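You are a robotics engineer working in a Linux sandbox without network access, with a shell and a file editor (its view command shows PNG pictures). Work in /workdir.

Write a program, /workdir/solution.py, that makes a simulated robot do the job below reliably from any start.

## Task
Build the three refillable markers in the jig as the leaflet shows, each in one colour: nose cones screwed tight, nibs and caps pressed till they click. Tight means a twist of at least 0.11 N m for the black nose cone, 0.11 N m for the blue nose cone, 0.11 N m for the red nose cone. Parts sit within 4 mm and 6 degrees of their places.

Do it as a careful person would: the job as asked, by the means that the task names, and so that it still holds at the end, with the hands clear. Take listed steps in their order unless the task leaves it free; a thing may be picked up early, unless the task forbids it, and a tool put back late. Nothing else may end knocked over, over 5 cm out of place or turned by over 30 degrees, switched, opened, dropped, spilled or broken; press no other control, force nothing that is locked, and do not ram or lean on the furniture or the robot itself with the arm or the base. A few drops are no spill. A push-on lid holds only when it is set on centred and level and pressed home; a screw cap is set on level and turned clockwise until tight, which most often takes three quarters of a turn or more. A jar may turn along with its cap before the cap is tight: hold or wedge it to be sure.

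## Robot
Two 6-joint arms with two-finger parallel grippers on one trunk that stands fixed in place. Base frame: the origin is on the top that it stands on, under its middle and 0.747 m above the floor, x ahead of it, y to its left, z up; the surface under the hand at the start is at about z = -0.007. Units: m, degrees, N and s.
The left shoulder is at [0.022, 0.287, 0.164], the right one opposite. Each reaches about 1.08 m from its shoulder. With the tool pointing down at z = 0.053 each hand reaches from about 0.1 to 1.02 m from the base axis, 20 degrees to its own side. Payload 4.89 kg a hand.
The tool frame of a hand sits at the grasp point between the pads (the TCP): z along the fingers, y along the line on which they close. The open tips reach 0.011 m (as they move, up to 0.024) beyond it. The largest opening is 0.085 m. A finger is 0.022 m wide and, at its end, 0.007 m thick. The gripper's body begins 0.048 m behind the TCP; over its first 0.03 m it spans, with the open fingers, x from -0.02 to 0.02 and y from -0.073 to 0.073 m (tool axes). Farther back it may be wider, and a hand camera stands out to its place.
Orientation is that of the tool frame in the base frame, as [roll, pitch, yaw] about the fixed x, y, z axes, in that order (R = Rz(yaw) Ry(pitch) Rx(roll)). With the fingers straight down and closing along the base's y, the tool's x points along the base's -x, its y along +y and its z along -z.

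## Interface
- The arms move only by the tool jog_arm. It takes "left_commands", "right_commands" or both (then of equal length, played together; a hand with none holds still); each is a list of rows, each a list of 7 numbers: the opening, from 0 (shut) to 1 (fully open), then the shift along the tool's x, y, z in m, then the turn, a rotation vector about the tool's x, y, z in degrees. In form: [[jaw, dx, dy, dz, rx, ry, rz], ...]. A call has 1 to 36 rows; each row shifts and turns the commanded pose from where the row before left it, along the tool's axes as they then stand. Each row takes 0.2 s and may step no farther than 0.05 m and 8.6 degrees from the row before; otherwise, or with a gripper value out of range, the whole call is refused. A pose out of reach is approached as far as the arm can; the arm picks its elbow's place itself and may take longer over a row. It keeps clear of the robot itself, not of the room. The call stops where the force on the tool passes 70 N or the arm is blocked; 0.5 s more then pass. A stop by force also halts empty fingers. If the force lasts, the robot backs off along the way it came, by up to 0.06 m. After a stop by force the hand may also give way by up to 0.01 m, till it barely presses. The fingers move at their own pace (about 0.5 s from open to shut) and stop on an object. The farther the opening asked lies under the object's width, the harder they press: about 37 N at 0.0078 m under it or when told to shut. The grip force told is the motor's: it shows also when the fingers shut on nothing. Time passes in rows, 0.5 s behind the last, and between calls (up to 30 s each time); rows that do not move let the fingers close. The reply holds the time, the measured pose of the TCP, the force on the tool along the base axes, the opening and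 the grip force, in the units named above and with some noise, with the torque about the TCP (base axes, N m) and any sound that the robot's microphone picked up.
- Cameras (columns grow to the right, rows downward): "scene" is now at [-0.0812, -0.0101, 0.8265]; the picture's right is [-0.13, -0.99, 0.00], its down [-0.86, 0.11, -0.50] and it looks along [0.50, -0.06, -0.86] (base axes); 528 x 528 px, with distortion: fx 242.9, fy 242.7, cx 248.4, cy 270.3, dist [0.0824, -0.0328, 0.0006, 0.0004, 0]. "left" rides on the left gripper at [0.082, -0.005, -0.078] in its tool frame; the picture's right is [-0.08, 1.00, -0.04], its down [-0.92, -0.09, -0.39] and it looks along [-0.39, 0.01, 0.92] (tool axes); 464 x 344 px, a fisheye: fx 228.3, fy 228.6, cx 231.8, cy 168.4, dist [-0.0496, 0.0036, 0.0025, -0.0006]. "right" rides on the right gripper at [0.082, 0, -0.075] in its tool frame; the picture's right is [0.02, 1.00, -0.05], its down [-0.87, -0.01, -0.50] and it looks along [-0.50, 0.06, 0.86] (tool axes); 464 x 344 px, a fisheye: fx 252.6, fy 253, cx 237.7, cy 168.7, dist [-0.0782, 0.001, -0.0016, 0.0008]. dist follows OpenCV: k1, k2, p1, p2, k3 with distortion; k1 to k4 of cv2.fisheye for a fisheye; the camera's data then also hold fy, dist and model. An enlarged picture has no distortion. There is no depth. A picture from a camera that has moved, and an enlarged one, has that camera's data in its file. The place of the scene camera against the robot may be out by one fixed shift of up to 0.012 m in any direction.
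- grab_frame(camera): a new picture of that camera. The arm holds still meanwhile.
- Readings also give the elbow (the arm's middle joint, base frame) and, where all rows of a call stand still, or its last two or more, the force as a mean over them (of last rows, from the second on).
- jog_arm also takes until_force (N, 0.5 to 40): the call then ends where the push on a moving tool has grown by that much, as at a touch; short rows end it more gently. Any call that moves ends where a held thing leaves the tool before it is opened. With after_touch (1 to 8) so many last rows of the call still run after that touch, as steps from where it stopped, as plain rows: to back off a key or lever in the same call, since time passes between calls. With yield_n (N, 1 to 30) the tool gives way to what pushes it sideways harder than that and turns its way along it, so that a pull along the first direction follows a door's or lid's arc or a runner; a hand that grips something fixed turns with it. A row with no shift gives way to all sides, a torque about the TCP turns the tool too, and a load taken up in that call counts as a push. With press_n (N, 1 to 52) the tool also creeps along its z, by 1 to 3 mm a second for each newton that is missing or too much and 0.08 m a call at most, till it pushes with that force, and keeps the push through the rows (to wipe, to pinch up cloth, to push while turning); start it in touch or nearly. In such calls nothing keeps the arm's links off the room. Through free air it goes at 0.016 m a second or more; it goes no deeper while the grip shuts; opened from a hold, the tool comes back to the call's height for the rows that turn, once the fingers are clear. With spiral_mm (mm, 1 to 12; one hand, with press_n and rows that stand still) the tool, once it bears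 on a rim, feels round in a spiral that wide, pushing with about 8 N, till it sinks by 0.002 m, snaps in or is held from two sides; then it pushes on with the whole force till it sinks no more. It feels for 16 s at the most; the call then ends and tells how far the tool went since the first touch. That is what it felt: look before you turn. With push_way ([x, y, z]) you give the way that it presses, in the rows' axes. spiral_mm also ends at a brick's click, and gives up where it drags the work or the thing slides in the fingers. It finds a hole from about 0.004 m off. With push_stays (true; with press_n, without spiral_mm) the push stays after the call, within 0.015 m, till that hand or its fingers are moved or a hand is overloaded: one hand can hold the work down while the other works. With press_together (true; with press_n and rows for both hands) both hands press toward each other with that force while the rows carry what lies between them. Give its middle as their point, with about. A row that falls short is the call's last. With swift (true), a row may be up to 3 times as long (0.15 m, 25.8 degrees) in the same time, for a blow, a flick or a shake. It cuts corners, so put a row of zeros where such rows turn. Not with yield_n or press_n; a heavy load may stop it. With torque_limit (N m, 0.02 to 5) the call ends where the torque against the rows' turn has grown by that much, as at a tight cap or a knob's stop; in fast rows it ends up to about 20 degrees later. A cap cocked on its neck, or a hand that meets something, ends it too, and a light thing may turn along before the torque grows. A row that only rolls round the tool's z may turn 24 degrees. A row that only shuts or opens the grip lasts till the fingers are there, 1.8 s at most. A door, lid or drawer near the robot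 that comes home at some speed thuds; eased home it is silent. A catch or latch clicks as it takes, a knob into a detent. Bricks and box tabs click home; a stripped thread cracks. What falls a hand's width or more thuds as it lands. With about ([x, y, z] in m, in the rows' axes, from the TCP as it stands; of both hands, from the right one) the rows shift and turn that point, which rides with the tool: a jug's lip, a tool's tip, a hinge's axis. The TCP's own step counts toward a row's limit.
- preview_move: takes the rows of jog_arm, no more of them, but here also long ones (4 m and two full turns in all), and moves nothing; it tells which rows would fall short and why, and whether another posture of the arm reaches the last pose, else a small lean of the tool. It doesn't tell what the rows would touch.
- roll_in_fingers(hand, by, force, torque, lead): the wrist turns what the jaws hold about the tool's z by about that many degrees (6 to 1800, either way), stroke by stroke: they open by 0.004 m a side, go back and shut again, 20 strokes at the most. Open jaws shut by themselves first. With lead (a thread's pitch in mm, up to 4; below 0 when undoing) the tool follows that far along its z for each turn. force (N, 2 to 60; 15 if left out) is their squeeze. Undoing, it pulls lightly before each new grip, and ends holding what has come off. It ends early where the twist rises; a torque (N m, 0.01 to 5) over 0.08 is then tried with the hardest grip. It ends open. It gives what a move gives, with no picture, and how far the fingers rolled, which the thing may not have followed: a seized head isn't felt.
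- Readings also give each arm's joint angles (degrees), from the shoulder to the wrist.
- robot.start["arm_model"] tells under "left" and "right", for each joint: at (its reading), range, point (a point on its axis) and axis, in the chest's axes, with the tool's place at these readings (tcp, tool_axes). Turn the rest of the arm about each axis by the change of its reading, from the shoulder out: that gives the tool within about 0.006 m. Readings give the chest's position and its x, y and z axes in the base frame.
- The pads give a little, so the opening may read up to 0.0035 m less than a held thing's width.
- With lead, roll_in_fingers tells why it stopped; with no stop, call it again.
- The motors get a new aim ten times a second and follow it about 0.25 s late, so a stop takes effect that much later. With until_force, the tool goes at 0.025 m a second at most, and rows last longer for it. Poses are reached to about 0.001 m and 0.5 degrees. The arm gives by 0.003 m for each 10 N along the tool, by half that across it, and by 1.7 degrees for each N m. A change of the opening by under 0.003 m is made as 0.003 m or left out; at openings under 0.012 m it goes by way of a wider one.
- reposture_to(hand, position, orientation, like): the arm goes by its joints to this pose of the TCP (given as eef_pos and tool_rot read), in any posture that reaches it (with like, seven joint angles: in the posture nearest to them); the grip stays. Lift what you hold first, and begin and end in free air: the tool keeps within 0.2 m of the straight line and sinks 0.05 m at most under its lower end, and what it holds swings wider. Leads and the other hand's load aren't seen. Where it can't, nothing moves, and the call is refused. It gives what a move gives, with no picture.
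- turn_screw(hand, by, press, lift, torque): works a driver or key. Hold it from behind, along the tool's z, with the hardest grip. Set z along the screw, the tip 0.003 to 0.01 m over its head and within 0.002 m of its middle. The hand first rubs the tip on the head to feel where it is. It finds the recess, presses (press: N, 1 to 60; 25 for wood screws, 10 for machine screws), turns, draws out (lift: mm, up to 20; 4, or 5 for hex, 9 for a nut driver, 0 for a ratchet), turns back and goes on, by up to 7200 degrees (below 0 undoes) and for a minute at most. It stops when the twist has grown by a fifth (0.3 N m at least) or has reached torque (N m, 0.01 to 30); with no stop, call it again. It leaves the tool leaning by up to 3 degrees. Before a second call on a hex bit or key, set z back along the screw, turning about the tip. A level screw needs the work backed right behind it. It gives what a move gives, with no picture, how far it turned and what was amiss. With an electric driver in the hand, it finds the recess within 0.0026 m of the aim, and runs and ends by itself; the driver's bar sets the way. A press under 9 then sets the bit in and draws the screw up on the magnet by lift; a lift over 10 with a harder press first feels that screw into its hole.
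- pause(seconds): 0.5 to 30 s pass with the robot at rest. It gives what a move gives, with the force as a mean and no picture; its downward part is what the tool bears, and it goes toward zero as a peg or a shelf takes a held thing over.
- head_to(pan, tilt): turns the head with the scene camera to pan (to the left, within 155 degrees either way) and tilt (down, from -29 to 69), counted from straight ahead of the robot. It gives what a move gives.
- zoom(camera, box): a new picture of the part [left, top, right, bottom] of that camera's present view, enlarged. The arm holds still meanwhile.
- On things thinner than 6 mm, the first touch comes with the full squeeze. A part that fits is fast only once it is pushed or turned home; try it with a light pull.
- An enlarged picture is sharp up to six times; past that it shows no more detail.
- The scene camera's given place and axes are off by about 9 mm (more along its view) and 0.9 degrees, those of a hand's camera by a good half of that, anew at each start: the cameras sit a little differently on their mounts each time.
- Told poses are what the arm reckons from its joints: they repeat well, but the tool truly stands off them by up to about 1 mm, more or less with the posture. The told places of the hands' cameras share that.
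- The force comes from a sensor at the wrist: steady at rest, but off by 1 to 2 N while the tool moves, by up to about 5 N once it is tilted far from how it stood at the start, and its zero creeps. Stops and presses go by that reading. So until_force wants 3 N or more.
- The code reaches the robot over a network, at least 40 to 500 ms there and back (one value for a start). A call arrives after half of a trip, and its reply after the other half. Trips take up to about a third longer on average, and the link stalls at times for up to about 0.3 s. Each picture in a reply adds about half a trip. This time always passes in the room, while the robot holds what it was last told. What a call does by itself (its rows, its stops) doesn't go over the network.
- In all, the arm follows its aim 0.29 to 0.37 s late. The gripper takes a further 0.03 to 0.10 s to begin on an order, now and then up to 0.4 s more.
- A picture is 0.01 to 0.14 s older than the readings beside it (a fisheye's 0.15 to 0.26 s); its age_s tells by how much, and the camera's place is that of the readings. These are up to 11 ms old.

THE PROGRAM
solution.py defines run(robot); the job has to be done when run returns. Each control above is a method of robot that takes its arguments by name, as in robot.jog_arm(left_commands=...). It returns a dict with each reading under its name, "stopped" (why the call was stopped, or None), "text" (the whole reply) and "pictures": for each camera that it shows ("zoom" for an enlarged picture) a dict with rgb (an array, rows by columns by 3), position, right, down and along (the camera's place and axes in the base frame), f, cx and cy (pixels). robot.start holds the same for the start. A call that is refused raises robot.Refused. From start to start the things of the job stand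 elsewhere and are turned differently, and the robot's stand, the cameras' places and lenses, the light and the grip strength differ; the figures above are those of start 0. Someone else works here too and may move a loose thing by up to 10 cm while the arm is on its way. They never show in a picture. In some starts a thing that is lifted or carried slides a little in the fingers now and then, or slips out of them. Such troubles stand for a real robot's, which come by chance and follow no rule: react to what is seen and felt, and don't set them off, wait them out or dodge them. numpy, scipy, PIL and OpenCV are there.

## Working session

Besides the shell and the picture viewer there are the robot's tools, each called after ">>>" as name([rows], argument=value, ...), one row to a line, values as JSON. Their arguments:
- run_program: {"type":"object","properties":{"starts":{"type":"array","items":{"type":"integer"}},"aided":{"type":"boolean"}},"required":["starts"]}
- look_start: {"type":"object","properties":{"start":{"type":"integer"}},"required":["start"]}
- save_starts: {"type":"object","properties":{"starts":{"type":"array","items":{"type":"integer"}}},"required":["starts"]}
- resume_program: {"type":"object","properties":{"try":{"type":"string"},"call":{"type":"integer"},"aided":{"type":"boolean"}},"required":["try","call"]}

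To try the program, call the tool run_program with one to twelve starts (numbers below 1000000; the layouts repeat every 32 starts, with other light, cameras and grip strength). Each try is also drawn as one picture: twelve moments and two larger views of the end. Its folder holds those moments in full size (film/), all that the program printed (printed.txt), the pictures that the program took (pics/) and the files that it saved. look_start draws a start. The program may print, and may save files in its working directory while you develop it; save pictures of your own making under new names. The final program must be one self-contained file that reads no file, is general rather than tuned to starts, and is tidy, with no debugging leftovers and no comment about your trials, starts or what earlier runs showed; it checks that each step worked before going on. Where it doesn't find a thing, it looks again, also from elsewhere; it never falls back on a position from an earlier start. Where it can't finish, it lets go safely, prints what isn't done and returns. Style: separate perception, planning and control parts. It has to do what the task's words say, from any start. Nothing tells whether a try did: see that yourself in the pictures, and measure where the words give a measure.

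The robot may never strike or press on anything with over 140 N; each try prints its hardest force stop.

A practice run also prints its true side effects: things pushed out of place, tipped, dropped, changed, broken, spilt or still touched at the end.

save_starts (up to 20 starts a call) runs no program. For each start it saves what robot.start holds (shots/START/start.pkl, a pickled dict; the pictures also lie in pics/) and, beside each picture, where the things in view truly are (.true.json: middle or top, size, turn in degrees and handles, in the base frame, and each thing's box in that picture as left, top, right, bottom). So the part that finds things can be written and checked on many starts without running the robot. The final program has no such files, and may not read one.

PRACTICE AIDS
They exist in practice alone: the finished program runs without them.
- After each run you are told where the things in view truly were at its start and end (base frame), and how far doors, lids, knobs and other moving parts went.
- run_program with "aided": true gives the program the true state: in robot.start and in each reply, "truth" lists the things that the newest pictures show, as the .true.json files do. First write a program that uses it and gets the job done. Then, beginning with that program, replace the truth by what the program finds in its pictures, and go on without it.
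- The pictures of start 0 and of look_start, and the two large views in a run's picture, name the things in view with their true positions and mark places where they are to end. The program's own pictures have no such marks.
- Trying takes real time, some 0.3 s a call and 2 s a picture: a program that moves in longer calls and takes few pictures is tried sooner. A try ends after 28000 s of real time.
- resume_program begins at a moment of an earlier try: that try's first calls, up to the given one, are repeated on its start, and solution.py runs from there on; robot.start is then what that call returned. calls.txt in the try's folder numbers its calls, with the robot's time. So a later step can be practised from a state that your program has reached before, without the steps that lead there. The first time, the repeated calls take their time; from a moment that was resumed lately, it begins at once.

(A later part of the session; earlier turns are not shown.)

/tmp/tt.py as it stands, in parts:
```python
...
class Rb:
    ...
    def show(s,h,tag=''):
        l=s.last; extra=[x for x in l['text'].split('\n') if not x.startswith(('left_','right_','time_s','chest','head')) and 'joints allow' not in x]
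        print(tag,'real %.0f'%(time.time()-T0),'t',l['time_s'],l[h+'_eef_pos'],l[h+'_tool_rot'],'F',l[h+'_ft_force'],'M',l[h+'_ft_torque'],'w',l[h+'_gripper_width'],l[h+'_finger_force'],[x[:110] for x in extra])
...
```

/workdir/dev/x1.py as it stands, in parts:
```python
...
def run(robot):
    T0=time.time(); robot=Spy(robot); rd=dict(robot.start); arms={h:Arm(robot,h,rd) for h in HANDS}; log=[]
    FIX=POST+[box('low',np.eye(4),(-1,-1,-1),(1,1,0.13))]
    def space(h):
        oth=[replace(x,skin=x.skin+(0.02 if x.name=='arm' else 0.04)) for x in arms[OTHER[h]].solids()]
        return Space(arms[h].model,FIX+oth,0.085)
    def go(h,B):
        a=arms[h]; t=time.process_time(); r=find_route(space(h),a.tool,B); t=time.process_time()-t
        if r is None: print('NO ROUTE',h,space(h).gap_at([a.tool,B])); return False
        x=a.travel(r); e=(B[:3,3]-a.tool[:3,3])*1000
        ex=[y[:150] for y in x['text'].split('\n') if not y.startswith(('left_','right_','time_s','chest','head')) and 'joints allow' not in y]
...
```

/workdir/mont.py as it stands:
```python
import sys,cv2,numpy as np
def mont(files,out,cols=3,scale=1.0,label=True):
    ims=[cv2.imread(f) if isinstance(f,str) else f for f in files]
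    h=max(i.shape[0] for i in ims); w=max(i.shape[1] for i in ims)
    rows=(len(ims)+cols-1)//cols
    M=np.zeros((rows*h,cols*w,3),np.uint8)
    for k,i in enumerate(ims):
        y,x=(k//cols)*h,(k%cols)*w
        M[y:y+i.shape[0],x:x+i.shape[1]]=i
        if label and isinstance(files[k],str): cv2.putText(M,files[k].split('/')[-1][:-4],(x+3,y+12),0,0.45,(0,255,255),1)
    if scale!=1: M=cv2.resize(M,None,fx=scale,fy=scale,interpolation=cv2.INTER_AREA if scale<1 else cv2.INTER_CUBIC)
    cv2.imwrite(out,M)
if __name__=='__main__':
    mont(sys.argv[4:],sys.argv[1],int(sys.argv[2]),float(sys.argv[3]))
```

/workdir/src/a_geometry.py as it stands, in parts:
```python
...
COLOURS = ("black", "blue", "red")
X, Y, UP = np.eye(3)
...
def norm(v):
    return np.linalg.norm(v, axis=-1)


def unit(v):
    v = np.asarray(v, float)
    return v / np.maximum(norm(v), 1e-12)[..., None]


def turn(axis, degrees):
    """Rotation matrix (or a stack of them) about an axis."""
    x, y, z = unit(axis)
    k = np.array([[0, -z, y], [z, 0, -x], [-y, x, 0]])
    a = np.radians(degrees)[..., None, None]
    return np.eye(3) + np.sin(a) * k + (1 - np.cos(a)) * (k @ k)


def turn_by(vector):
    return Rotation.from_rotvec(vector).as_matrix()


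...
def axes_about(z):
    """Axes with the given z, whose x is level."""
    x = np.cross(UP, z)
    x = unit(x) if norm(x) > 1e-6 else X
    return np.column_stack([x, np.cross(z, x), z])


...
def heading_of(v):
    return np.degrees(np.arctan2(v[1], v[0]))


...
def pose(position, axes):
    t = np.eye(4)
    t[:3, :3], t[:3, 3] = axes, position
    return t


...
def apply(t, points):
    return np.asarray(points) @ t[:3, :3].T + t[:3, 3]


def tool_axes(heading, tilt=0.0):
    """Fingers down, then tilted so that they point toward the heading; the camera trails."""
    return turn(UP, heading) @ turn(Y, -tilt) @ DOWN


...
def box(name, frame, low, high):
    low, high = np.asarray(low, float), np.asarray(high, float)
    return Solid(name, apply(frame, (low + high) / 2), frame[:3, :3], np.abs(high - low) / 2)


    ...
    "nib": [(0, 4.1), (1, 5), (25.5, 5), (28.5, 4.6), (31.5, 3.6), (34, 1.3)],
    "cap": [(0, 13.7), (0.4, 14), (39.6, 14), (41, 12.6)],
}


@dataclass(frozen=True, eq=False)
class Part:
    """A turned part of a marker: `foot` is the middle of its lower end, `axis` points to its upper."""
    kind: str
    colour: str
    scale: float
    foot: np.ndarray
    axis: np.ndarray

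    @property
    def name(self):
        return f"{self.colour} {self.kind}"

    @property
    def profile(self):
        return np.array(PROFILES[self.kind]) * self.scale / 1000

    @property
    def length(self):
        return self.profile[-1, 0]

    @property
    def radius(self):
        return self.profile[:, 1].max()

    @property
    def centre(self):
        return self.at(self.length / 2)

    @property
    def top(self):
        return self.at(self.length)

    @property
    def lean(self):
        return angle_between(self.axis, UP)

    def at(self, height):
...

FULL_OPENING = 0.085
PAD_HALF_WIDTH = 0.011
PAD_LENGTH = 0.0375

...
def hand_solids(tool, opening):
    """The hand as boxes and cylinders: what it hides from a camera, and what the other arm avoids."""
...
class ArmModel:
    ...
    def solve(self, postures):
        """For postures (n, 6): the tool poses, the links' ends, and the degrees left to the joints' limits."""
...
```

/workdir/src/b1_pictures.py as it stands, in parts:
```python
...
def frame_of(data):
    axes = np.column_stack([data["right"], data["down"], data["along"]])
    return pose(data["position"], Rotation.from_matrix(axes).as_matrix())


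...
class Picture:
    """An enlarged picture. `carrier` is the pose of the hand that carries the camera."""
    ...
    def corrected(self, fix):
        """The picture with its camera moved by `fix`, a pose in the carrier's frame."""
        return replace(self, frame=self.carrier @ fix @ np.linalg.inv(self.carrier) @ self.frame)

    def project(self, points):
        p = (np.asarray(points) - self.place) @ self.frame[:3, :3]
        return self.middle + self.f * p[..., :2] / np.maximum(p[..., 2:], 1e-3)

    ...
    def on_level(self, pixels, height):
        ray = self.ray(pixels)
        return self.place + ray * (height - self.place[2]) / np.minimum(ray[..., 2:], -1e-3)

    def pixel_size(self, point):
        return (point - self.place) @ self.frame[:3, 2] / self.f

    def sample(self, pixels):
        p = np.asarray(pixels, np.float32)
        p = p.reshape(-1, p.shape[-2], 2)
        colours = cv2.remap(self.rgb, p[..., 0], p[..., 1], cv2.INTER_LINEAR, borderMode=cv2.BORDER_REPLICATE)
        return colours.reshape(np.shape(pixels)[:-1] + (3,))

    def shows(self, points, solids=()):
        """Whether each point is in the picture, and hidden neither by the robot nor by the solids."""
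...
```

>>> run_program(starts=[8,2], aided=true)

```text
start 8: the program crashed; ended at 7 s after 7 calls; force stops 0; side effects: none; picture: runs/025_start8/film.png
truly, at the start (base frame, m): black barrel middle [0.278, 0.224, 0.022], turned 89.0 degrees; black ink cartridge middle [0.43, 0.158, 0.059], turned -114.0 degrees; blue barrel middle [0.277, 0.16, 0.022], turned -91.0 degrees; blue ink cartridge middle [0.429, 0.094, 0.059], turned 157.0 degrees; red barrel middle [0.276, 0.096, 0.022], turned -91.0 degrees; red ink cartridge middle [0.431, 0.223, 0.059], turned 126.0 degrees; black nose cone middle [0.454, -0.265, 0.017], turned -52.0 degrees; black felt nib middle [0.315, -0.459, 0.007], turned 14.0 degrees; black broad cap middle [0.419, -0.387, 0.016], turned -32.0 degrees; blue nose cone middle [0.269, -0.458, 0.017], turned -146.0 degrees; blue felt nib middle [0.324, -0.321, 0.007], turned -3.0 degrees; blue broad cap middle [0.629, -0.28, 0.007], turned 15.0 degrees; red nose cone middle [0.206, -0.353, 0.017], turned 3.0 degrees; red felt nib middle [0.385, -0.358, 0.007], turned -10.0 degrees; red broad cap middle [0.257, -0.32, 0.016], turned 39.0 degrees; refillable marker leaflet middle [0.64, 0.104, 0.126], turned -91.0 degrees
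truly, at the end (base frame, m): black barrel middle [0.278, 0.224, 0.022], turned 89.0 degrees; black ink cartridge middle [0.43, 0.158, 0.059], turned -114.0 degrees; blue barrel middle [0.277, 0.16, 0.022], turned -91.0 degrees; blue ink cartridge middle [0.429, 0.094, 0.059], turned 157.0 degrees; red barrel middle [0.276, 0.096, 0.022], turned -91.0 degrees; red ink cartridge middle [0.431, 0.223, 0.059], turned 126.0 degrees; black nose cone middle [0.454, -0.265, 0.017], turned -52.0 degrees; black felt nib middle [0.315, -0.459, 0.007], turned 14.0 degrees; black broad cap middle [0.419, -0.387, 0.016], turned -32.0 degrees; blue nose cone middle [0.269, -0.458, 0.017], turned -146.0 degrees; blue felt nib middle [0.324, -0.321, 0.007], turned -3.0 degrees; blue broad cap middle [0.629, -0.28, 0.007], turned 15.0 degrees; red nose cone middle [0.206, -0.353, 0.017], turned 3.0 degrees; red felt nib middle [0.385, -0.358, 0.007], turned -10.0 degrees; red broad cap middle [0.257, -0.32, 0.016], turned 39.0 degrees; refillable marker leaflet middle [0.64, 0.104, 0.126], turned -91.0 degrees
NO ROUTE left [-0.0381 -0.0381]
NO ROUTE right [-0.0381 -0.0381]
dict_keys(['stopped', 'text', 'time_s', 'left_eef_pos', 'left_tool_rot', 'left_ft_force', 'left_ft_torque', 'left_gripper_width', 'left_finger_force', 'left_joint angles', 'left_elbow', 'right_eef_pos', 'right_tool_rot', 'right_ft_force', 'right_ft_torque', 'right_gripper_width', 'right_finger_force', 'right_joint angles', 'right_elbow', 'chest position', 'chest axes', 'head pan, tilt', 'truth', 'pictures'])
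Traceback (most recent call last):
  File "solution.py", line 700, in run
    t=robot.truth['marker jig']; S=max(t['size'])/0.23; BF=pose(np.array(t['centre'])-UP*0.021*S,turn(UP,(t['yaw']+90+90)%180-90)); print(S,BF)
      ~~~~~~~~~~~^^^^^^^^^^^^^^
KeyError: 'marker jig'

start 2: the program crashed; ended at 8 s after 7 calls; force stops 0; side effects: none; picture: runs/025_start2/film.png
truly, at the start (base frame, m): black barrel middle [0.273, 0.23, 0.025], turned 93.0 degrees; black ink cartridge middle [0.42, 0.302, 0.062], turned 171.0 degrees; blue barrel middle [0.269, 0.293, 0.025], turned 93.0 degrees; blue ink cartridge middle [0.424, 0.239, 0.062], turned -75.0 degrees; red barrel middle [0.265, 0.357, 0.025], turned 93.0 degrees; red ink cartridge middle [0.416, 0.366, 0.062], turned 58.0 degrees; black nose cone middle [0.236, -0.164, 0.02], turned 100.0 degrees; black felt nib middle [0.373, -0.285, 0.01], turned 54.0 degrees; black broad cap middle [0.502, 0.097, 0.019], turned 33.0 degrees; blue nose cone middle [0.552, -0.062, 0.01], turned -39.0 degrees; blue felt nib middle [0.459, -0.028, 0.01], turned -23.0 degrees; blue broad cap middle [0.414, -0.095, 0.019], turned 19.0 degrees; red nose cone middle [0.47, 0.031, 0.02], turned -148.0 degrees; red felt nib middle [0.327, 0.011, 0.01], turned -47.0 degrees; red broad cap middle [0.232, -0.299, 0.019], turned 109.0 degrees; refillable marker leaflet middle [0.635, 0.252, 0.129], turned -86.0 degrees
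truly, at the end (base frame, m): black barrel middle [0.273, 0.23, 0.025], turned 93.0 degrees; black ink cartridge middle [0.42, 0.302, 0.062], turned 171.0 degrees; blue barrel middle [0.269, 0.293, 0.025], turned 93.0 degrees; blue ink cartridge middle [0.424, 0.239, 0.062], turned -75.0 degrees; red barrel middle [0.265, 0.357, 0.025], turned 93.0 degrees; red ink cartridge middle [0.416, 0.366, 0.062], turned 58.0 degrees; black nose cone middle [0.236, -0.164, 0.02], turned 100.0 degrees; black felt nib middle [0.373, -0.285, 0.01], turned 54.0 degrees; black broad cap middle [0.502, 0.097, 0.019], turned 33.0 degrees; blue nose cone middle [0.552, -0.062, 0.01], turned -39.0 degrees; blue felt nib middle [0.459, -0.028, 0.01], turned -23.0 degrees; blue broad cap middle [0.414, -0.095, 0.019], turned 19.0 degrees; red nose cone middle [0.47, 0.031, 0.02], turned -148.0 degrees; red felt nib middle [0.327, 0.011, 0.01], turned -47.0 degrees; red broad cap middle [0.232, -0.299, 0.019], turned 109.0 degrees; refillable marker leaflet middle [0.635, 0.252, 0.129], turned -86.0 degrees
NO ROUTE left [-0.0378 -0.0378]
NO ROUTE right [-0.0378 -0.0378]
dict_keys(['stopped', 'text', 'time_s', 'left_eef_pos', 'left_tool_rot', 'left_ft_force', 'left_ft_torque', 'left_gripper_width', 'left_finger_force', 'left_joint angles', 'left_elbow', 'right_eef_pos', 'right_tool_rot', 'right_ft_force', 'right_ft_torque', 'right_gripper_width', 'right_finger_force', 'right_joint angles', 'right_elbow', 'chest position', 'chest axes', 'head pan, tilt', 'truth', 'pictures'])
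Traceback (most recent call last):
  File "solution.py", line 700, in run
    t=robot.truth['marker jig']; S=max(t['size'])/0.23; BF=pose(np.array(t['centre'])-UP*0.021*S,turn(UP,(t['yaw']+90+90)%180-90)); print(S,BF)
      ~~~~~~~~~~~^^^^^^^^^^^^^^
KeyError: 'marker jig'
```

```bash
cd /workdir && sed -i "s/FIX=POST+\[box('low',np.eye(4),(-1,-1,-1),(1,1,0.13))\]/FIX=POST+[box('low',np.eye(4),(-1,-1,-1),(1,1,0.07)),box('low',np.eye(4),(0.3,-1,-1),(1,1,0.29))]/" dev/x1.py && sed "s/^    t=robot.truth\['marker jig'\].*/    pickle.dump(dict(log=log,start=robot.start),open('log.pkl','wb')); print(time.time()-T0,T0); return/" dev/x1.py > /tmp/x.py && cat src/a_geometry.py src/b1_pictures.py src/c_planning.py src/d_control.py /tmp/x.py > solution.py; python3 -c "import solution"
```

```text
(no output)
```

>>> run_program(starts=[8,2,5,11], aided=true)

```text
start 8: the program ran to its end; ended at 15 s after 9 calls; force stops 0; side effects: none; picture: runs/026_start8/film.png
truly, at the start (base frame, m): black barrel middle [0.278, 0.224, 0.022], turned 89.0 degrees; black ink cartridge middle [0.43, 0.158, 0.059], turned -114.0 degrees; blue barrel middle [0.277, 0.16, 0.022], turned -91.0 degrees; blue ink cartridge middle [0.429, 0.094, 0.059], turned 157.0 degrees; red barrel middle [0.276, 0.096, 0.022], turned -91.0 degrees; red ink cartridge middle [0.431, 0.223, 0.059], turned 126.0 degrees; black nose cone middle [0.454, -0.265, 0.017], turned -52.0 degrees; black felt nib middle [0.315, -0.459, 0.007], turned 14.0 degrees; black broad cap middle [0.419, -0.387, 0.016], turned -32.0 degrees; blue nose cone middle [0.269, -0.458, 0.017], turned -146.0 degrees; blue felt nib middle [0.324, -0.321, 0.007], turned -3.0 degrees; blue broad cap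 middle [0.629, -0.28, 0.007], turned 15.0 degrees; red nose cone middle [0.206, -0.353, 0.017], turned 3.0 degrees; red felt nib middle [0.385, -0.358, 0.007], turned -10.0 degrees; red broad cap middle [0.257, -0.32, 0.016], turned 39.0 degrees; refillable marker leaflet middle [0.64, 0.104, 0.126], turned -91.0 degrees
truly, at the end (base frame, m): black barrel middle [0.278, 0.224, 0.022], turned 89.0 degrees; black ink cartridge middle [0.43, 0.158, 0.059], turned -114.0 degrees; blue barrel middle [0.277, 0.16, 0.022], turned -91.0 degrees; blue ink cartridge middle [0.429, 0.094, 0.059], turned 157.0 degrees; red barrel middle [0.276, 0.096, 0.022], turned -91.0 degrees; red ink cartridge middle [0.431, 0.223, 0.059], turned 126.0 degrees; black nose cone middle [0.454, -0.265, 0.017], turned -52.0 degrees; black felt nib middle [0.315, -0.459, 0.007], turned 14.0 degrees; black broad cap middle [0.419, -0.387, 0.016], turned -32.0 degrees; blue nose cone middle [0.269, -0.458, 0.017], turned -146.0 degrees; blue felt nib middle [0.324, -0.321, 0.007], turned -3.0 degrees; blue broad cap middle [0.629, -0.28, 0.007], turned 15.0 degrees; red nose cone middle [0.206, -0.353, 0.017], turned 3.0 degrees; red felt nib middle [0.385, -0.358, 0.007], turned -10.0 degrees; red broad cap middle [0.257, -0.32, 0.016], turned 39.0 degrees; duster middle [0.358, -0.632, 0.012], its own corners [[0.274, -0.676, -0.004], [0.273, -0.576, -0.004], [0.458, -0.577, -0.004], [0.369, -0.751, -0.003]], 30% lying open
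left t 8.8 real 4 plan 0.04 err [-1.3 -0.1  0.6] 0.30 None []
right t 11.8 real 6 plan 0.03 err [0.5 0.  0.2] 0.25 None []
dict_keys(['stopped', 'text', 'time_s', 'left_eef_pos', 'left_tool_rot', 'left_ft_force', 'left_ft_torque', 'left_gripper_width', 'left_finger_force', 'left_joint angles', 'left_elbow', 'right_eef_pos', 'right_tool_rot', 'right_ft_force', 'right_ft_torque', 'right_gripper_width', 'right_finger_force', 'right_joint angles', 'right_elbow', 'chest position', 'chest axes', 'head pan, tilt', 'truth', 'pictures'])
8.69369125366211 1799077170.6996956

start 2: the program ran to its end; ended at 15 s after 9 calls; force stops 0; side effects: none; picture: runs/026_start2/film.png
truly, at the start (base frame, m): black barrel middle [0.273, 0.23, 0.025], turned 93.0 degrees; black ink cartridge middle [0.42, 0.302, 0.062], turned 171.0 degrees; blue barrel middle [0.269, 0.293, 0.025], turned 93.0 degrees; blue ink cartridge middle [0.424, 0.239, 0.062], turned -75.0 degrees; red barrel middle [0.265, 0.357, 0.025], turned 93.0 degrees; red ink cartridge middle [0.416, 0.366, 0.062], turned 58.0 degrees; black nose cone middle [0.236, -0.164, 0.02], turned 100.0 degrees; black felt nib middle [0.373, -0.285, 0.01], turned 54.0 degrees; black broad cap middle [0.502, 0.097, 0.019], turned 33.0 degrees; blue nose cone middle [0.552, -0.062, 0.01], turned -39.0 degrees; blue felt nib middle [0.459, -0.028, 0.01], turned -23.0 degrees; blue broad cap middle [0.414, -0.095, 0.019], turned 19.0 degrees; red nose cone middle [0.47, 0.031, 0.02], turned -148.0 degrees; red felt nib middle [0.327, 0.011, 0.01], turned -47.0 degrees; red broad cap middle [0.232, -0.299, 0.019], turned 109.0 degrees; refillable marker leaflet middle [0.635, 0.252, 0.129], turned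 -86.0 degrees
truly, at the end (base frame, m): black barrel middle [0.273, 0.23, 0.025], turned 93.0 degrees; black ink cartridge middle [0.42, 0.302, 0.062], turned 171.0 degrees; blue barrel middle [0.269, 0.293, 0.025], turned 93.0 degrees; blue ink cartridge middle [0.424, 0.239, 0.062], turned -75.0 degrees; red barrel middle [0.265, 0.357, 0.025], turned 93.0 degrees; red ink cartridge middle [0.416, 0.366, 0.062], turned 58.0 degrees; black nose cone middle [0.236, -0.164, 0.02], turned 100.0 degrees; black felt nib middle [0.373, -0.285, 0.01], turned 54.0 degrees; black broad cap middle [0.502, 0.097, 0.019], turned 33.0 degrees; blue nose cone middle [0.552, -0.062, 0.01], turned -39.0 degrees; blue felt nib middle [0.459, -0.028, 0.01], turned -23.0 degrees; blue broad cap middle [0.414, -0.095, 0.019], turned 19.0 degrees; red nose cone middle [0.47, 0.031, 0.02], turned -148.0 degrees; red felt nib middle [0.327, 0.011, 0.01], turned -47.0 degrees; red broad cap middle [0.232, -0.299, 0.019], turned 109.0 degrees; duster middle [0.404, -0.488, 0.016], its own corners [[0.324, -0.538, -0.001], [0.316, -0.438, -0.001], [0.501, -0.426, -0.001], [0.424, -0.605, 0.0]], 30% lying open
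left t 7.6 real 4 plan 0.03 err [-0.2  0.1 -0.5] 0.32 None []
right t 11.1 real 6 plan 0.03 err [ 0.7  0.2 -0.1] 0.22 None []
dict_keys(['stopped', 'text', 'time_s', 'left_eef_pos', 'left_tool_rot', 'left_ft_force', 'left_ft_torque', 'left_gripper_width', 'left_finger_force', 'left_joint angles', 'left_elbow', 'right_eef_pos', 'right_tool_rot', 'right_ft_force', 'right_ft_torque', 'right_gripper_width', 'right_finger_force', 'right_joint angles', 'right_elbow', 'chest position', 'chest axes', 'head pan, tilt', 'truth', 'pictures'])
8.568931579589844 1799077171.029887

start 5: the program ran to its end; ended at 11 s after 9 calls; force stops 0; side effects: none; picture: runs/026_start5/film.png
truly, at the start (base frame, m): black barrel middle [0.252, 0.224, 0.019], turned 90.0 degrees; black ink cartridge middle [0.401, 0.223, 0.055], turned 76.0 degrees; blue barrel middle [0.252, 0.286, 0.019], turned -90.0 degrees; blue ink cartridge middle [0.401, 0.285, 0.055], turned 113.0 degrees; red barrel middle [0.251, 0.161, 0.019], turned -90.0 degrees; red ink cartridge middle [0.4, 0.16, 0.055], turned -121.0 degrees; black nose cone middle [0.22, -0.376, 0.013], turned 155.0 degrees; black felt nib middle [0.22, 0.105, 0.004], turned -111.0 degrees; black broad cap middle [0.438, -0.09, 0.013], turned 153.0 degrees; blue nose cone middle [0.281, -0.07, 0.013], turned -34.0 degrees; blue felt nib middle [0.437, -0.324, 0.004], turned -176.0 degrees; blue broad cap middle [0.269, -0.314, 0.013], turned -178.0 degrees; red nose cone middle [0.19, -0.215, 0.013], turned -175.0 degrees; red felt nib middle [0.408, -0.151, 0.004], turned 82.0 degrees; red broad cap middle [0.586, -0.253, 0.004], turned -3.0 degrees; refillable marker leaflet middle [0.608, 0.187,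 0.123], turned -88.0 degrees
truly, at the end (base frame, m): black barrel middle [0.252, 0.224, 0.019], turned 90.0 degrees; black ink cartridge middle [0.401, 0.223, 0.055], turned 76.0 degrees; blue barrel middle [0.252, 0.286, 0.019], turned -90.0 degrees; blue ink cartridge middle [0.401, 0.285, 0.055], turned 113.0 degrees; red barrel middle [0.251, 0.161, 0.019], turned -90.0 degrees; red ink cartridge middle [0.4, 0.16, 0.055], turned -121.0 degrees; black nose cone middle [0.22, -0.376, 0.013], turned 155.0 degrees; black felt nib middle [0.22, 0.105, 0.004], turned -111.0 degrees; black broad cap middle [0.438, -0.09, 0.013], turned 153.0 degrees; blue nose cone middle [0.281, -0.07, 0.013], turned -34.0 degrees; blue felt nib middle [0.437, -0.324, 0.004], turned -176.0 degrees; blue broad cap middle [0.269, -0.314, 0.013], turned -178.0 degrees; red nose cone middle [0.19, -0.215, 0.013], turned -175.0 degrees; red felt nib middle [0.408, -0.151, 0.004], turned 82.0 degrees; red broad cap middle [0.586, -0.253, 0.004], turned -3.0 degrees; duster middle [0.336, -0.561, 0.01], its own corners [[0.252, -0.606, -0.007], [0.251, -0.506, -0.007], [0.436, -0.506, -0.007], [0.348, -0.68, -0.006]], 30% lying open
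left t 7.4 real 4 plan 0.03 err [0.2 0.3 0.1] 0.22 None []
right t 9.9 real 5 plan 0.03 err [ 0.2 -0.2 -0.1] 0.28 None []
dict_keys(['stopped', 'text', 'time_s', 'left_eef_pos', 'left_tool_rot', 'left_ft_force', 'left_ft_torque', 'left_gripper_width', 'left_finger_force', 'left_joint angles', 'left_elbow', 'right_eef_pos', 'right_tool_rot', 'right_ft_force', 'right_ft_torque', 'right_gripper_width', 'right_finger_force', 'right_joint angles', 'right_elbow', 'chest position', 'chest axes', 'head pan, tilt', 'truth', 'pictures'])
7.133209943771362 1799077172.8353183

start 11: the program ran to its end; ended at 13 s after 9 calls; force stops 0; side effects: none; picture: runs/026_start11/film.png
truly, at the start (base frame, m): black barrel middle [0.253, 0.116, 0.019], turned -94.0 degrees; black ink cartridge middle [0.399, 0.106, 0.055], turned -84.0 degrees; blue barrel middle [0.257, 0.177, 0.019], turned -94.0 degrees; blue ink cartridge middle [0.407, 0.228, 0.055], turned -148.0 degrees; red barrel middle [0.261, 0.238, 0.019], turned 86.0 degrees; red ink cartridge middle [0.403, 0.167, 0.055], turned -103.0 degrees; black nose cone middle [0.253, -0.41, 0.014], turned 161.0 degrees; black felt nib middle [0.366, -0.342, 0.005], turned 122.0 degrees; black broad cap middle [0.455, -0.458, 0.005], turned 89.0 degrees; blue nose cone middle [0.272, -0.284, 0.014], turned 80.0 degrees; blue felt nib middle [0.393, -0.398, 0.005], turned 155.0 degrees; blue broad cap middle [0.366, -0.235, 0.013], turned 28.0 degrees; red nose cone middle [0.27, -0.18, 0.014], turned 76.0 degrees; red felt nib middle [0.262, -0.366, 0.005], turned -67.0 degrees; red broad cap middle [0.438, -0.158, 0.013], turned 154.0 degrees; refillable marker leaflet middle [0.606, 0.097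, 0.124], turned -93.0 degrees
truly, at the end (base frame, m): black barrel middle [0.253, 0.116, 0.019], turned -94.0 degrees; black ink cartridge middle [0.399, 0.106, 0.055], turned -84.0 degrees; blue barrel middle [0.257, 0.177, 0.019], turned -94.0 degrees; blue ink cartridge middle [0.407, 0.228, 0.055], turned -148.0 degrees; red barrel middle [0.261, 0.238, 0.019], turned 86.0 degrees; red ink cartridge middle [0.403, 0.167, 0.055], turned -103.0 degrees; black nose cone middle [0.253, -0.41, 0.014], turned 161.0 degrees; black felt nib middle [0.366, -0.342, 0.005], turned 122.0 degrees; black broad cap middle [0.455, -0.458, 0.005], turned 89.0 degrees; blue nose cone middle [0.272, -0.284, 0.014], turned 80.0 degrees; blue felt nib middle [0.393, -0.398, 0.005], turned 155.0 degrees; blue broad cap middle [0.366, -0.235, 0.013], turned 28.0 degrees; red nose cone middle [0.27, -0.18, 0.014], turned 76.0 degrees; red felt nib middle [0.262, -0.366, 0.005], turned -67.0 degrees; red broad cap middle [0.438, -0.158, 0.013], turned 154.0 degrees; duster middle [0.292, -0.607, 0.011], its own corners [[0.206, -0.647, -0.006], [0.211, -0.547, -0.006], [0.396, -0.558, -0.005], [0.298, -0.726, -0.005]], 30% lying open
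left t 8.5 real 4 plan 0.03 err [-0.3 -0.4 -1. ] 0.33 None []
right t 11.2 real 6 plan 0.03 err [-0.4  0.3 -0.4] 0.30 None []
dict_keys(['stopped', 'text', 'time_s', 'left_eef_pos', 'left_tool_rot', 'left_ft_force', 'left_ft_torque', 'left_gripper_width', 'left_finger_force', 'left_joint angles', 'left_elbow', 'right_eef_pos', 'right_tool_rot', 'right_ft_force', 'right_ft_torque', 'right_gripper_width', 'right_finger_force', 'right_joint angles', 'right_elbow', 'chest position', 'chest axes', 'head pan, tilt', 'truth', 'pictures'])
8.35602068901062 1799077172.1788058
```

```bash
cd /workdir; python3 mont.py v/a.png 3 1.0 $(ls runs/026_start{8,2}/pics/*zoom.png)
```

```text
(no output)
```

View /workdir/v/a.png

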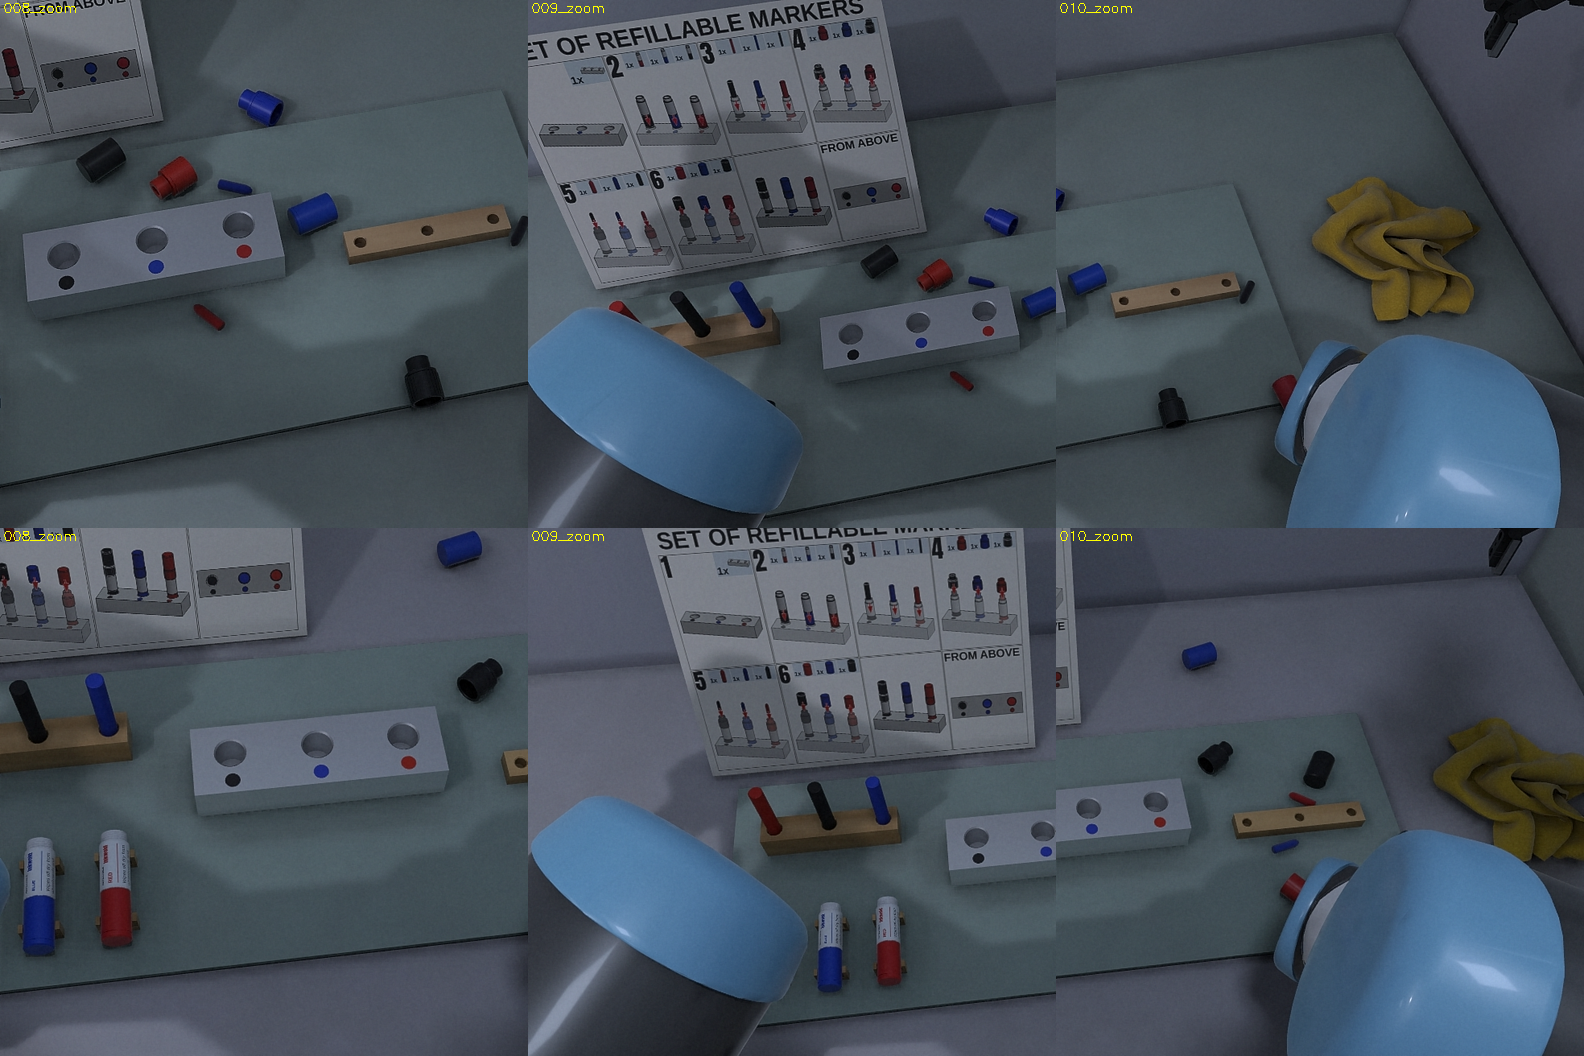

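```bash
cd /workdir && python3 - <<'E'
s=open('src/a_geometry.py').read()
s=s.replace('''    "cap": [(0, 13.7), (0.4, 14), (39.6, 14), (41, 12.6)],
}''','''    "cap": [(0, 13.7), (0.4, 14), (39.6, 14), (41, 12.6)],
    "dot": [(0, 6.7), (0.01, 6.7)],  # the colour dot in front of each hole of the jig
}
CONVEX_PIECES = {"barrel": (slice(0, 3), slice(3, 5), slice(5, 7)), "cone": (slice(0, 5), slice(5, 8))}''')
s=s.replace('''

FULL_OPENING = 0.085''','''

@dataclass(frozen=True, eq=False)
class Jig:
    """`frame` is at the middle of the jig's underside, with y along its holes; `colours` go with rising y."""
    frame: np.ndarray
    scale: float
    colours: tuple

    HEIGHT, PITCH, DOT_X, HOLE_X, FLOOR = 0.042, 0.08, -0.024, 0.005, 0.008

    @classmethod
    def under(cls, dots, colours):
        """The jig that has these three dots, which are on the side toward the robot."""
        if np.cross(dots[2] - dots[0], UP) @ dots[1] < 0:
            dots, colours = dots[::-1], colours[::-1]
        scale, axes = norm(dots[2] - dots[0]) / (2 * cls.PITCH), turn(UP, heading_of(dots[2] - dots[0]) - 90)
        return cls(pose(np.mean(dots, 0) - axes @ [cls.DOT_X, 0, cls.HEIGHT] * scale, axes), scale, tuple(colours))

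    def point(self, colour, x, z):
        return apply(self.frame, self.scale * np.array([x, self.PITCH * (self.colours.index(colour) - 1), z]))

    def floor(self, colour):
        return self.point(colour, self.HOLE_X, self.FLOOR)

    @property
    def dots(self):
        return [Part("dot", c, self.scale, self.point(c, self.DOT_X, self.HEIGHT), UP) for c in self.colours]

    def moved(self, t):
        return replace(self, frame=t @ self.frame)

    def solids(self):
        return [box("jig", self.frame, *self.scale * np.array([(-0.035, -0.115, 0), (0.035, 0.115, self.HEIGHT)]))]


FULL_OPENING = 0.085''')
s=s.replace('''def tool_axes(''','''def nudge(twist, about):
    """The motion that shifts by twist[:3] and turns by the rotation vector twist[3:] about a point."""
    axes = turn_by(twist[3:])
    return pose(about + twist[:3] - axes @ about, axes)


def tool_axes(''')
open('src/a_geometry.py','w').write(s)
E
cat > src/b2_fit.py <<'E'


def tint(rgb, colour):
    """How much colours (..., 3) look like the given one; it falls by about 1 across a part's outline."""
    r, g, b = np.moveaxis(rgb + 8, -1, 0)
    if colour == "black":
        return -np.log(np.maximum(np.maximum(r, g), b))
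    if colour == "yellow":
        return 1.6 * (np.minimum(r, g) - b) / np.maximum(np.maximum(r, g), b)
    own, rest = (r, np.maximum(g, b)) if colour == "red" else (b, np.maximum(r, g))
    return 1.6 * (own - rest) / np.maximum(own, rest)


def colour_masks(picture, level):
    """For each colour of the markers, the pixels that have it; things are expected near the given height."""
    size = picture.pixel_size(picture.on_level(picture.middle, level))
    disc = lambda d: cv2.getStructuringElement(cv2.MORPH_ELLIPSE, (int(d / size) | 1,) * 2)
    masks = {c: tint(picture.rgb, c) > 0.55 for c in ("blue", "red")}
    light = picture.rgb.max(-1)
    small = cv2.resize(picture.rgb[..., 1], None, fx=0.25, fy=0.25, interpolation=cv2.INTER_AREA)
    ground = cv2.resize(cv2.morphologyEx(small, cv2.MORPH_CLOSE, disc(0.0125)), light.shape[::-1])
    tinted = np.maximum.reduce([tint(picture.rgb, c) for c in ("blue", "red", "yellow")]) > 0.42
    masks["black"] = (picture.rgb[..., 1] < 0.55 * ground) & ~tinted
    masks["black"] = cv2.morphologyEx(masks["black"].astype(np.uint8), cv2.MORPH_OPEN, disc(0.003))
    return {c: cv2.morphologyEx(m.astype(np.uint8), cv2.MORPH_CLOSE, disc(0.004)) for c, m in masks.items()}


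def blobs(mask, least):
    """(middle, area, outline) of each patch of at least so many pixels."""
    for contour in cv2.findContours(mask, cv2.RETR_EXTERNAL, cv2.CHAIN_APPROX_NONE)[0]:
        m = cv2.moments(contour)
        if m["m00"] >= max(least, 1):
            yield np.array([m["m10"], m["m01"]]) / m["m00"], m["m00"], contour[:, 0]


def hulls(part, picture):
    """The outline of each convex piece of a part, as points on the part and as pixels."""
    around = turn(part.axis, np.arange(0, 360, 10)) @ axes_about(part.axis)[:, 0]
    heights, radii = part.profile.T
    rings = part.at(heights)[:, None] + radii[:, None, None] * around
    for piece in CONVEX_PIECES.get(part.kind, [slice(None)]):
        points = rings[piece].reshape(-1, 3)
        pixels = picture.project(points)
        order = cv2.convexHull(pixels.astype(np.float32), returnPoints=False)[:, 0]
        yield points[order], pixels[order]


def outline(part, picture):
    """Points on a part's outline, their outward normals in the picture, and whether the part is coloured there."""
    pieces, found = list(hulls(part, picture)), []
    sides = [np.roll(pixels, -1, 0) - pixels for _, pixels in pieces]
    normals = [unit(side[:, ::-1] * [1, -1]) for side in sides]
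    for i, (points, pixels) in enumerate(pieces):
        way = np.r_[0, np.cumsum(norm(sides[i]))]
        at = (np.arange(56) + 0.5) / 56 * way[-1]
        k = np.clip(np.searchsorted(way, at) - 1, 0, len(points) - 1)
        share = (at - way[k]) / np.maximum(way[k + 1] - way[k], 1e-9)
        spread = points[k] + share[:, None] * (np.roll(points, -1, 0) - points)[k]
        outer = np.ones(len(k), bool)
        for j in set(range(len(pieces))) - {i}:
            outer &= np.sum((picture.project(spread)[:, None] - pieces[j][1]) * normals[j], -1).max(1) > 0.5
        found.append((spread[outer], normals[i][k][outer], np.full(outer.sum(), part.kind != "barrel" or i == 0)))
    return [np.concatenate(column) for column in zip(*found)]


def find_edges(part, picture, reach, solids):
    """Seeks the true edge near each visible outline point: the points, normals, offsets (pixels) and strengths."""
    points, normals, coloured = outline(part, picture)
    size = picture.pixel_size(part.centre)
    toward = unit(picture.place - part.centre) * 0.002
    outward = normals @ picture.frame[:3, :2].T * 0.001
    seen = picture.shows(np.stack([points + toward + outward, points + toward - outward]), solids).all(0)
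    points, normals, coloured = points[seen], normals[seen], coloured[seen]
    if not seen.any():
        return points, normals, np.zeros(0), np.zeros(0)
    reach = max(reach / size, 1.0)
    steps = np.arange(-np.ceil(2 * reach) - 3, np.ceil(2 * reach) + 3.1, 0.5)
    colours = picture.sample(picture.project(points)[:, None] + steps[:, None] * normals[:, None])
    inside = np.where(coloured[:, None], tint(colours, part.colour), np.log(colours.min(-1) + 8))
    fall = ndimage.gaussian_filter1d(inside[:, :-6] - inside[:, 6:], 1.0, axis=1)
    steps, rows = steps[3:-3], np.arange(len(points))
    peaks = (fall >= np.roll(fall, 1, 1)) & (fall >= np.roll(fall, -1, 1))
    merit = np.clip(fall, 0, 0.6) * peaks * np.exp(-0.5 * (steps / reach) ** 2)
    k = merit[:, 1:-1].argmax(1) + 1
    before, peak, after = fall[rows, k - 1], fall[rows, k], fall[rows, k + 1]
    offsets = steps[k] + 0.25 * np.clip((after - before) / np.maximum(2 * peak - before - after, 1e-6), -1, 1)
    return points, normals, offsets, np.clip((peak - 0.04) / 0.25, 0, 1) * peaks[rows, k]


def freedom(shift, degrees, axes=np.eye(3)):
    """How far a thing may be from where it is expected: along and about each of the axes."""
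    return np.block([[axes * shift, np.zeros((3, 3))], [np.zeros((3, 3)), axes * np.radians(degrees)]])


@dataclass
class Fit:
    """`motion` takes the parts to where the pictures show them; `match` is the share of outline found there."""
    motion: np.ndarray
    match: float
    count: int


def fit_outlines(parts, pictures, free, reach=0.003, solids=()):
    """Moves the parts, as one body, onto their edges in the pictures, trusting the last picture most."""
    about = np.mean([part.centre for part in parts], 0)
    z = np.zeros(6 + 3 * len(pictures))  # the motion, then each picture's own shift and the swelling of its edges
    for width in [*np.geomspace(reach, 0.0005, 7), 0.0005, 0.0004]:
        motion = nudge(free @ z[:6], about)
        rows, misses, strengths, sizes = [], [], [], []
        for i, picture in enumerate(pictures):
            own = slice(6 + 3 * i, 9 + 3 * i)
            for part in parts:
                part = part.moved(motion)
                points, normals, offsets, strength = find_edges(part, picture, width, solids)
                size = picture.pixel_size(part.centre)
                slope = np.sum(normals * (picture.project(points) - picture.middle), 1) / picture.f
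                across = np.column_stack([normals, -slope]) @ picture.frame[:3, :3].T
                across *= (size / picture.pixel_size(points))[:, None]
                row = np.zeros((len(points), len(z)))
                row[:, :6] = np.hstack([across, np.cross(points - apply(motion, about), across)]) @ free
                row[:, own] = np.column_stack([normals * (0.00005 if picture is pictures[-1] else 0.0002 + size),
                                               np.full(len(points), 0.00005 + 0.5 * size)])
                rows.append(row)
                misses.append(offsets * size - row[:, own] @ z[own])
                strengths.append(strength)
                sizes.append(np.full(len(points), size))
        rows, misses, strengths, sizes = (np.concatenate(v) for v in (rows, misses, strengths, sizes))
        if len(rows) < 12:
            return Fit(np.eye(4), 0.0, len(rows))
        step, noise = np.zeros(len(z)), 0.0001 + 0.6 * sizes
        for _ in range(3):
            weights = strengths / (noise ** 2 + width ** 2 / 4 + (misses - rows @ step) ** 2)
            step = np.linalg.solve((rows.T * weights) @ rows + np.eye(len(z)), (rows.T * weights) @ misses - z)
        z += step
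    match = np.mean(strengths * np.exp(-0.5 * ((misses - rows @ step) / (noise + 0.0001)) ** 2))
    return Fit(nudge(free @ z[:6], about), match, len(rows))


def find_dots(picture, level):
    """The jig's three colour dots, in a row, as seen at the given height; None if they don't show."""
    spots = []
    for colour, mask in colour_masks(picture, level).items():
        spots.append([])
        for middle, _, contour in blobs(mask, 12):
            dot = Part("dot", colour, 1.0, picture.on_level(middle, level), UP)
            radii = norm(picture.on_level(contour, level) - dot.foot)
            if 0.55 < radii.mean() / dot.radius < 1.25 and radii.std() < 0.2 * radii.mean():
                spots[-1].append(replace(dot, scale=radii.mean() / dot.radius))
    rows = [row for three in itertools.product(*spots) for row in itertools.permutations(three)
            if 0.78 < norm(row[2].foot - row[0].foot) / (2 * Jig.PITCH) < 1.2]
    bend = lambda row: norm(row[0].foot + row[2].foot - 2 * row[1].foot)
    if not rows or min(map(bend, rows)) > 0.008:
        return None
    free = freedom((0.003, 0.003, 0), 0)
    return [dot.moved(fit_outlines([dot], [picture], free, 0.0015).motion) for dot in min(rows, key=bend)]


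def calibrate(sightings, jig, doubt, camera_place):
    """From sightings of the dots, (uncorrected picture, {colour: pixel}), finds the camera's fix and the jig.

    `doubt` is how far the given jig may be off. The arm's own error in each posture is solved for as well.
    """
    def unpack(z):
        fix = nudge(z[:6] * np.repeat([0.007, 0.012], 3), camera_place)
        motion = nudge(np.r_[z[6:9], 0, 0, 3 * z[9]] * doubt, jig.frame[:3, 3])
        return fix, replace(jig.moved(motion), scale=jig.scale + 3 * doubt * z[10])

    def misses(z):
        fix, moved = unpack(z)
        found = [z]
        for (picture, pixels), slip in zip(sightings, 0.0003 * z[11:].reshape(-1, 3)):
            picture = picture.corrected(fix)
            found += [(picture.project(dot.foot + slip) - pixels[dot.colour]) / 0.2 for dot in moved.dots]
        return np.concatenate(found)

    z = least_squares(misses, np.zeros(11 + 3 * len(sightings)), method="lm").x
    return unpack(z)
E
cat > dev/lib.py <<'E'
import glob,sys,pickle,json,time,os
sys.path.insert(0,'/workdir')
for _f in sorted(glob.glob('/workdir/src/*.py')): exec(compile(open(_f).read(),_f,'exec'))
from mont import mont
np.set_printoptions(precision=4,suppress=True,linewidth=200)
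def pic_of(l,blockers=None):
    d=l['pic']; car={'scene':np.eye(4),'left':l['L'],'right':l['R']}[l['cam']]
    bl=blockers if blockers is not None else ([] if l['cam']=='scene' else [x for x in hand_solids(car,l.get('w',0.085)) if x.name!='camera'])
    return Picture(cv2.GaussianBlur(d['rgb'].astype(np.float32),(0,0),0.7),frame_of(d),d['f'],np.array([d['cx'],d['cy']]),car,bl)
def bgr(p,g=0.7): return (255*(np.clip(p.rgb[:,:,::-1],0,255)/255)**g).astype(np.uint8).copy()
def draw(im,p,part,col=(0,255,0),solids=()):
    pts=outline(part,p)[0]; ok=p.shows(pts+unit(p.place-part.centre)*0.002,solids)
    for u,o in zip(p.project(pts),ok): cv2.circle(im,tuple(int(round(x*16)) for x in np.clip(u,-1e4,1e4)),12,col if o else (255,0,255),-1,cv2.LINE_AA,4)
    return im
E
cat > /tmp/t.py <<'E'
import sys; sys.path.insert(0,'/workdir/dev')
from lib import *
ims=[]
for f in sorted(glob.glob('runs/026_*/log.pkl')):
    for l in pickle.load(open(f,'rb'))['log']:
        p=pic_of(l); t=time.time(); d=find_dots(p,0.04); t=time.time()-t
        if d: j=Jig.under([x.foot for x in d],[x.colour for x in d]); print(f,j.frame[:3,3],j.scale,j.colours,t)
        m=colour_masks(p,0.02); im=bgr(p)
        for c,col in zip(COLOURS,((0,255,0),(255,255,0),(0,255,255))): cv2.drawContours(im,cv2.findContours(m[c],cv2.RETR_LIST,1)[0],-1,col,1)
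        ims.append(im)
mont(ims[:6],'v/a.png',3,1)
L=[l for l in pickle.load(open('runs/005_start0/log.pkl','rb')) if l['tag']=='jig']
S=[];jig=None
for l in L:
    p=pic_of(l); d=find_dots(p,0.04)
    if not d: print('none'); continue
    if jig is None: jig=Jig.under([x.foot for x in d],[x.colour for x in d])
    S.append((p,{x.colour:p.project(x.foot) for x in d})); t=time.time(); fix,j=calibrate(S,jig,0.02,np.array([0.08,0,-0.077]))
    print(apply(fix,[0,0,0.0]),j.frame[:3,3],j.scale,heading_of(j.frame[:3,0]),time.time()-t)
E
python3 /tmp/t.py
```

```text
runs/026_start11/log.pkl [ 0.342  -0.0618  0.0011] 0.9265448187768643 ('red', 'blue', 'black') 0.0471806526184082
runs/026_start2/log.pkl [ 0.3867  0.0676 -0.0013] 0.9839328961227455 ('red', 'blue', 'black') 0.03699469566345215
runs/026_start2/log.pkl [ 0.3867  0.0676 -0.0013] 0.9839177810785903 ('red', 'blue', 'black') 0.03936171531677246
runs/026_start5/log.pkl [ 0.3477 -0.0091 -0.0004] 0.9621461933051786 ('red', 'blue', 'black') 0.03724360466003418
runs/026_start8/log.pkl [ 0.391  -0.0822 -0.0018] 0.9949599783518335 ('red', 'blue', 'black') 0.03756356239318848
[ 0.0001 -0.      0.0001] [ 0.343  -0.043  -0.0016] 0.98442708168692 11.525202204410165 0.007841110229492188
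[-0.0016  0.0006 -0.0013] [ 0.3416 -0.0412 -0.0007] 0.9889552576704658 11.6384503678998 0.009049654006958008
[-0.0045 -0.0077  0.0014] [ 0.35   -0.0394  0.0002] 0.969877757576767 11.305147049784539 0.019880056381225586
[-0.005  -0.0077  0.002 ] [ 0.35   -0.0392  0.0006] 0.9654107131297606 11.31347376842956 0.027559280395507812
[-0.0055 -0.0078  0.003 ] [ 0.3501 -0.0393  0.0012] 0.9577355504958035 11.144982877365983 0.03704833984375
[-0.0052 -0.0079  0.0025] [ 0.3501 -0.0395  0.0012] 0.9605430733931007 11.103659007206884 0.055136919021606445
[-0.0057 -0.0078  0.004 ] [ 0.35   -0.0395  0.0015] 0.9522917658929085 11.066286863922132 0.06834268569946289
[-0.0058 -0.0078  0.0039] [ 0.35   -0.0395  0.0015] 0.9524773402773256 11.05211346405864 0.08457398414611816
```

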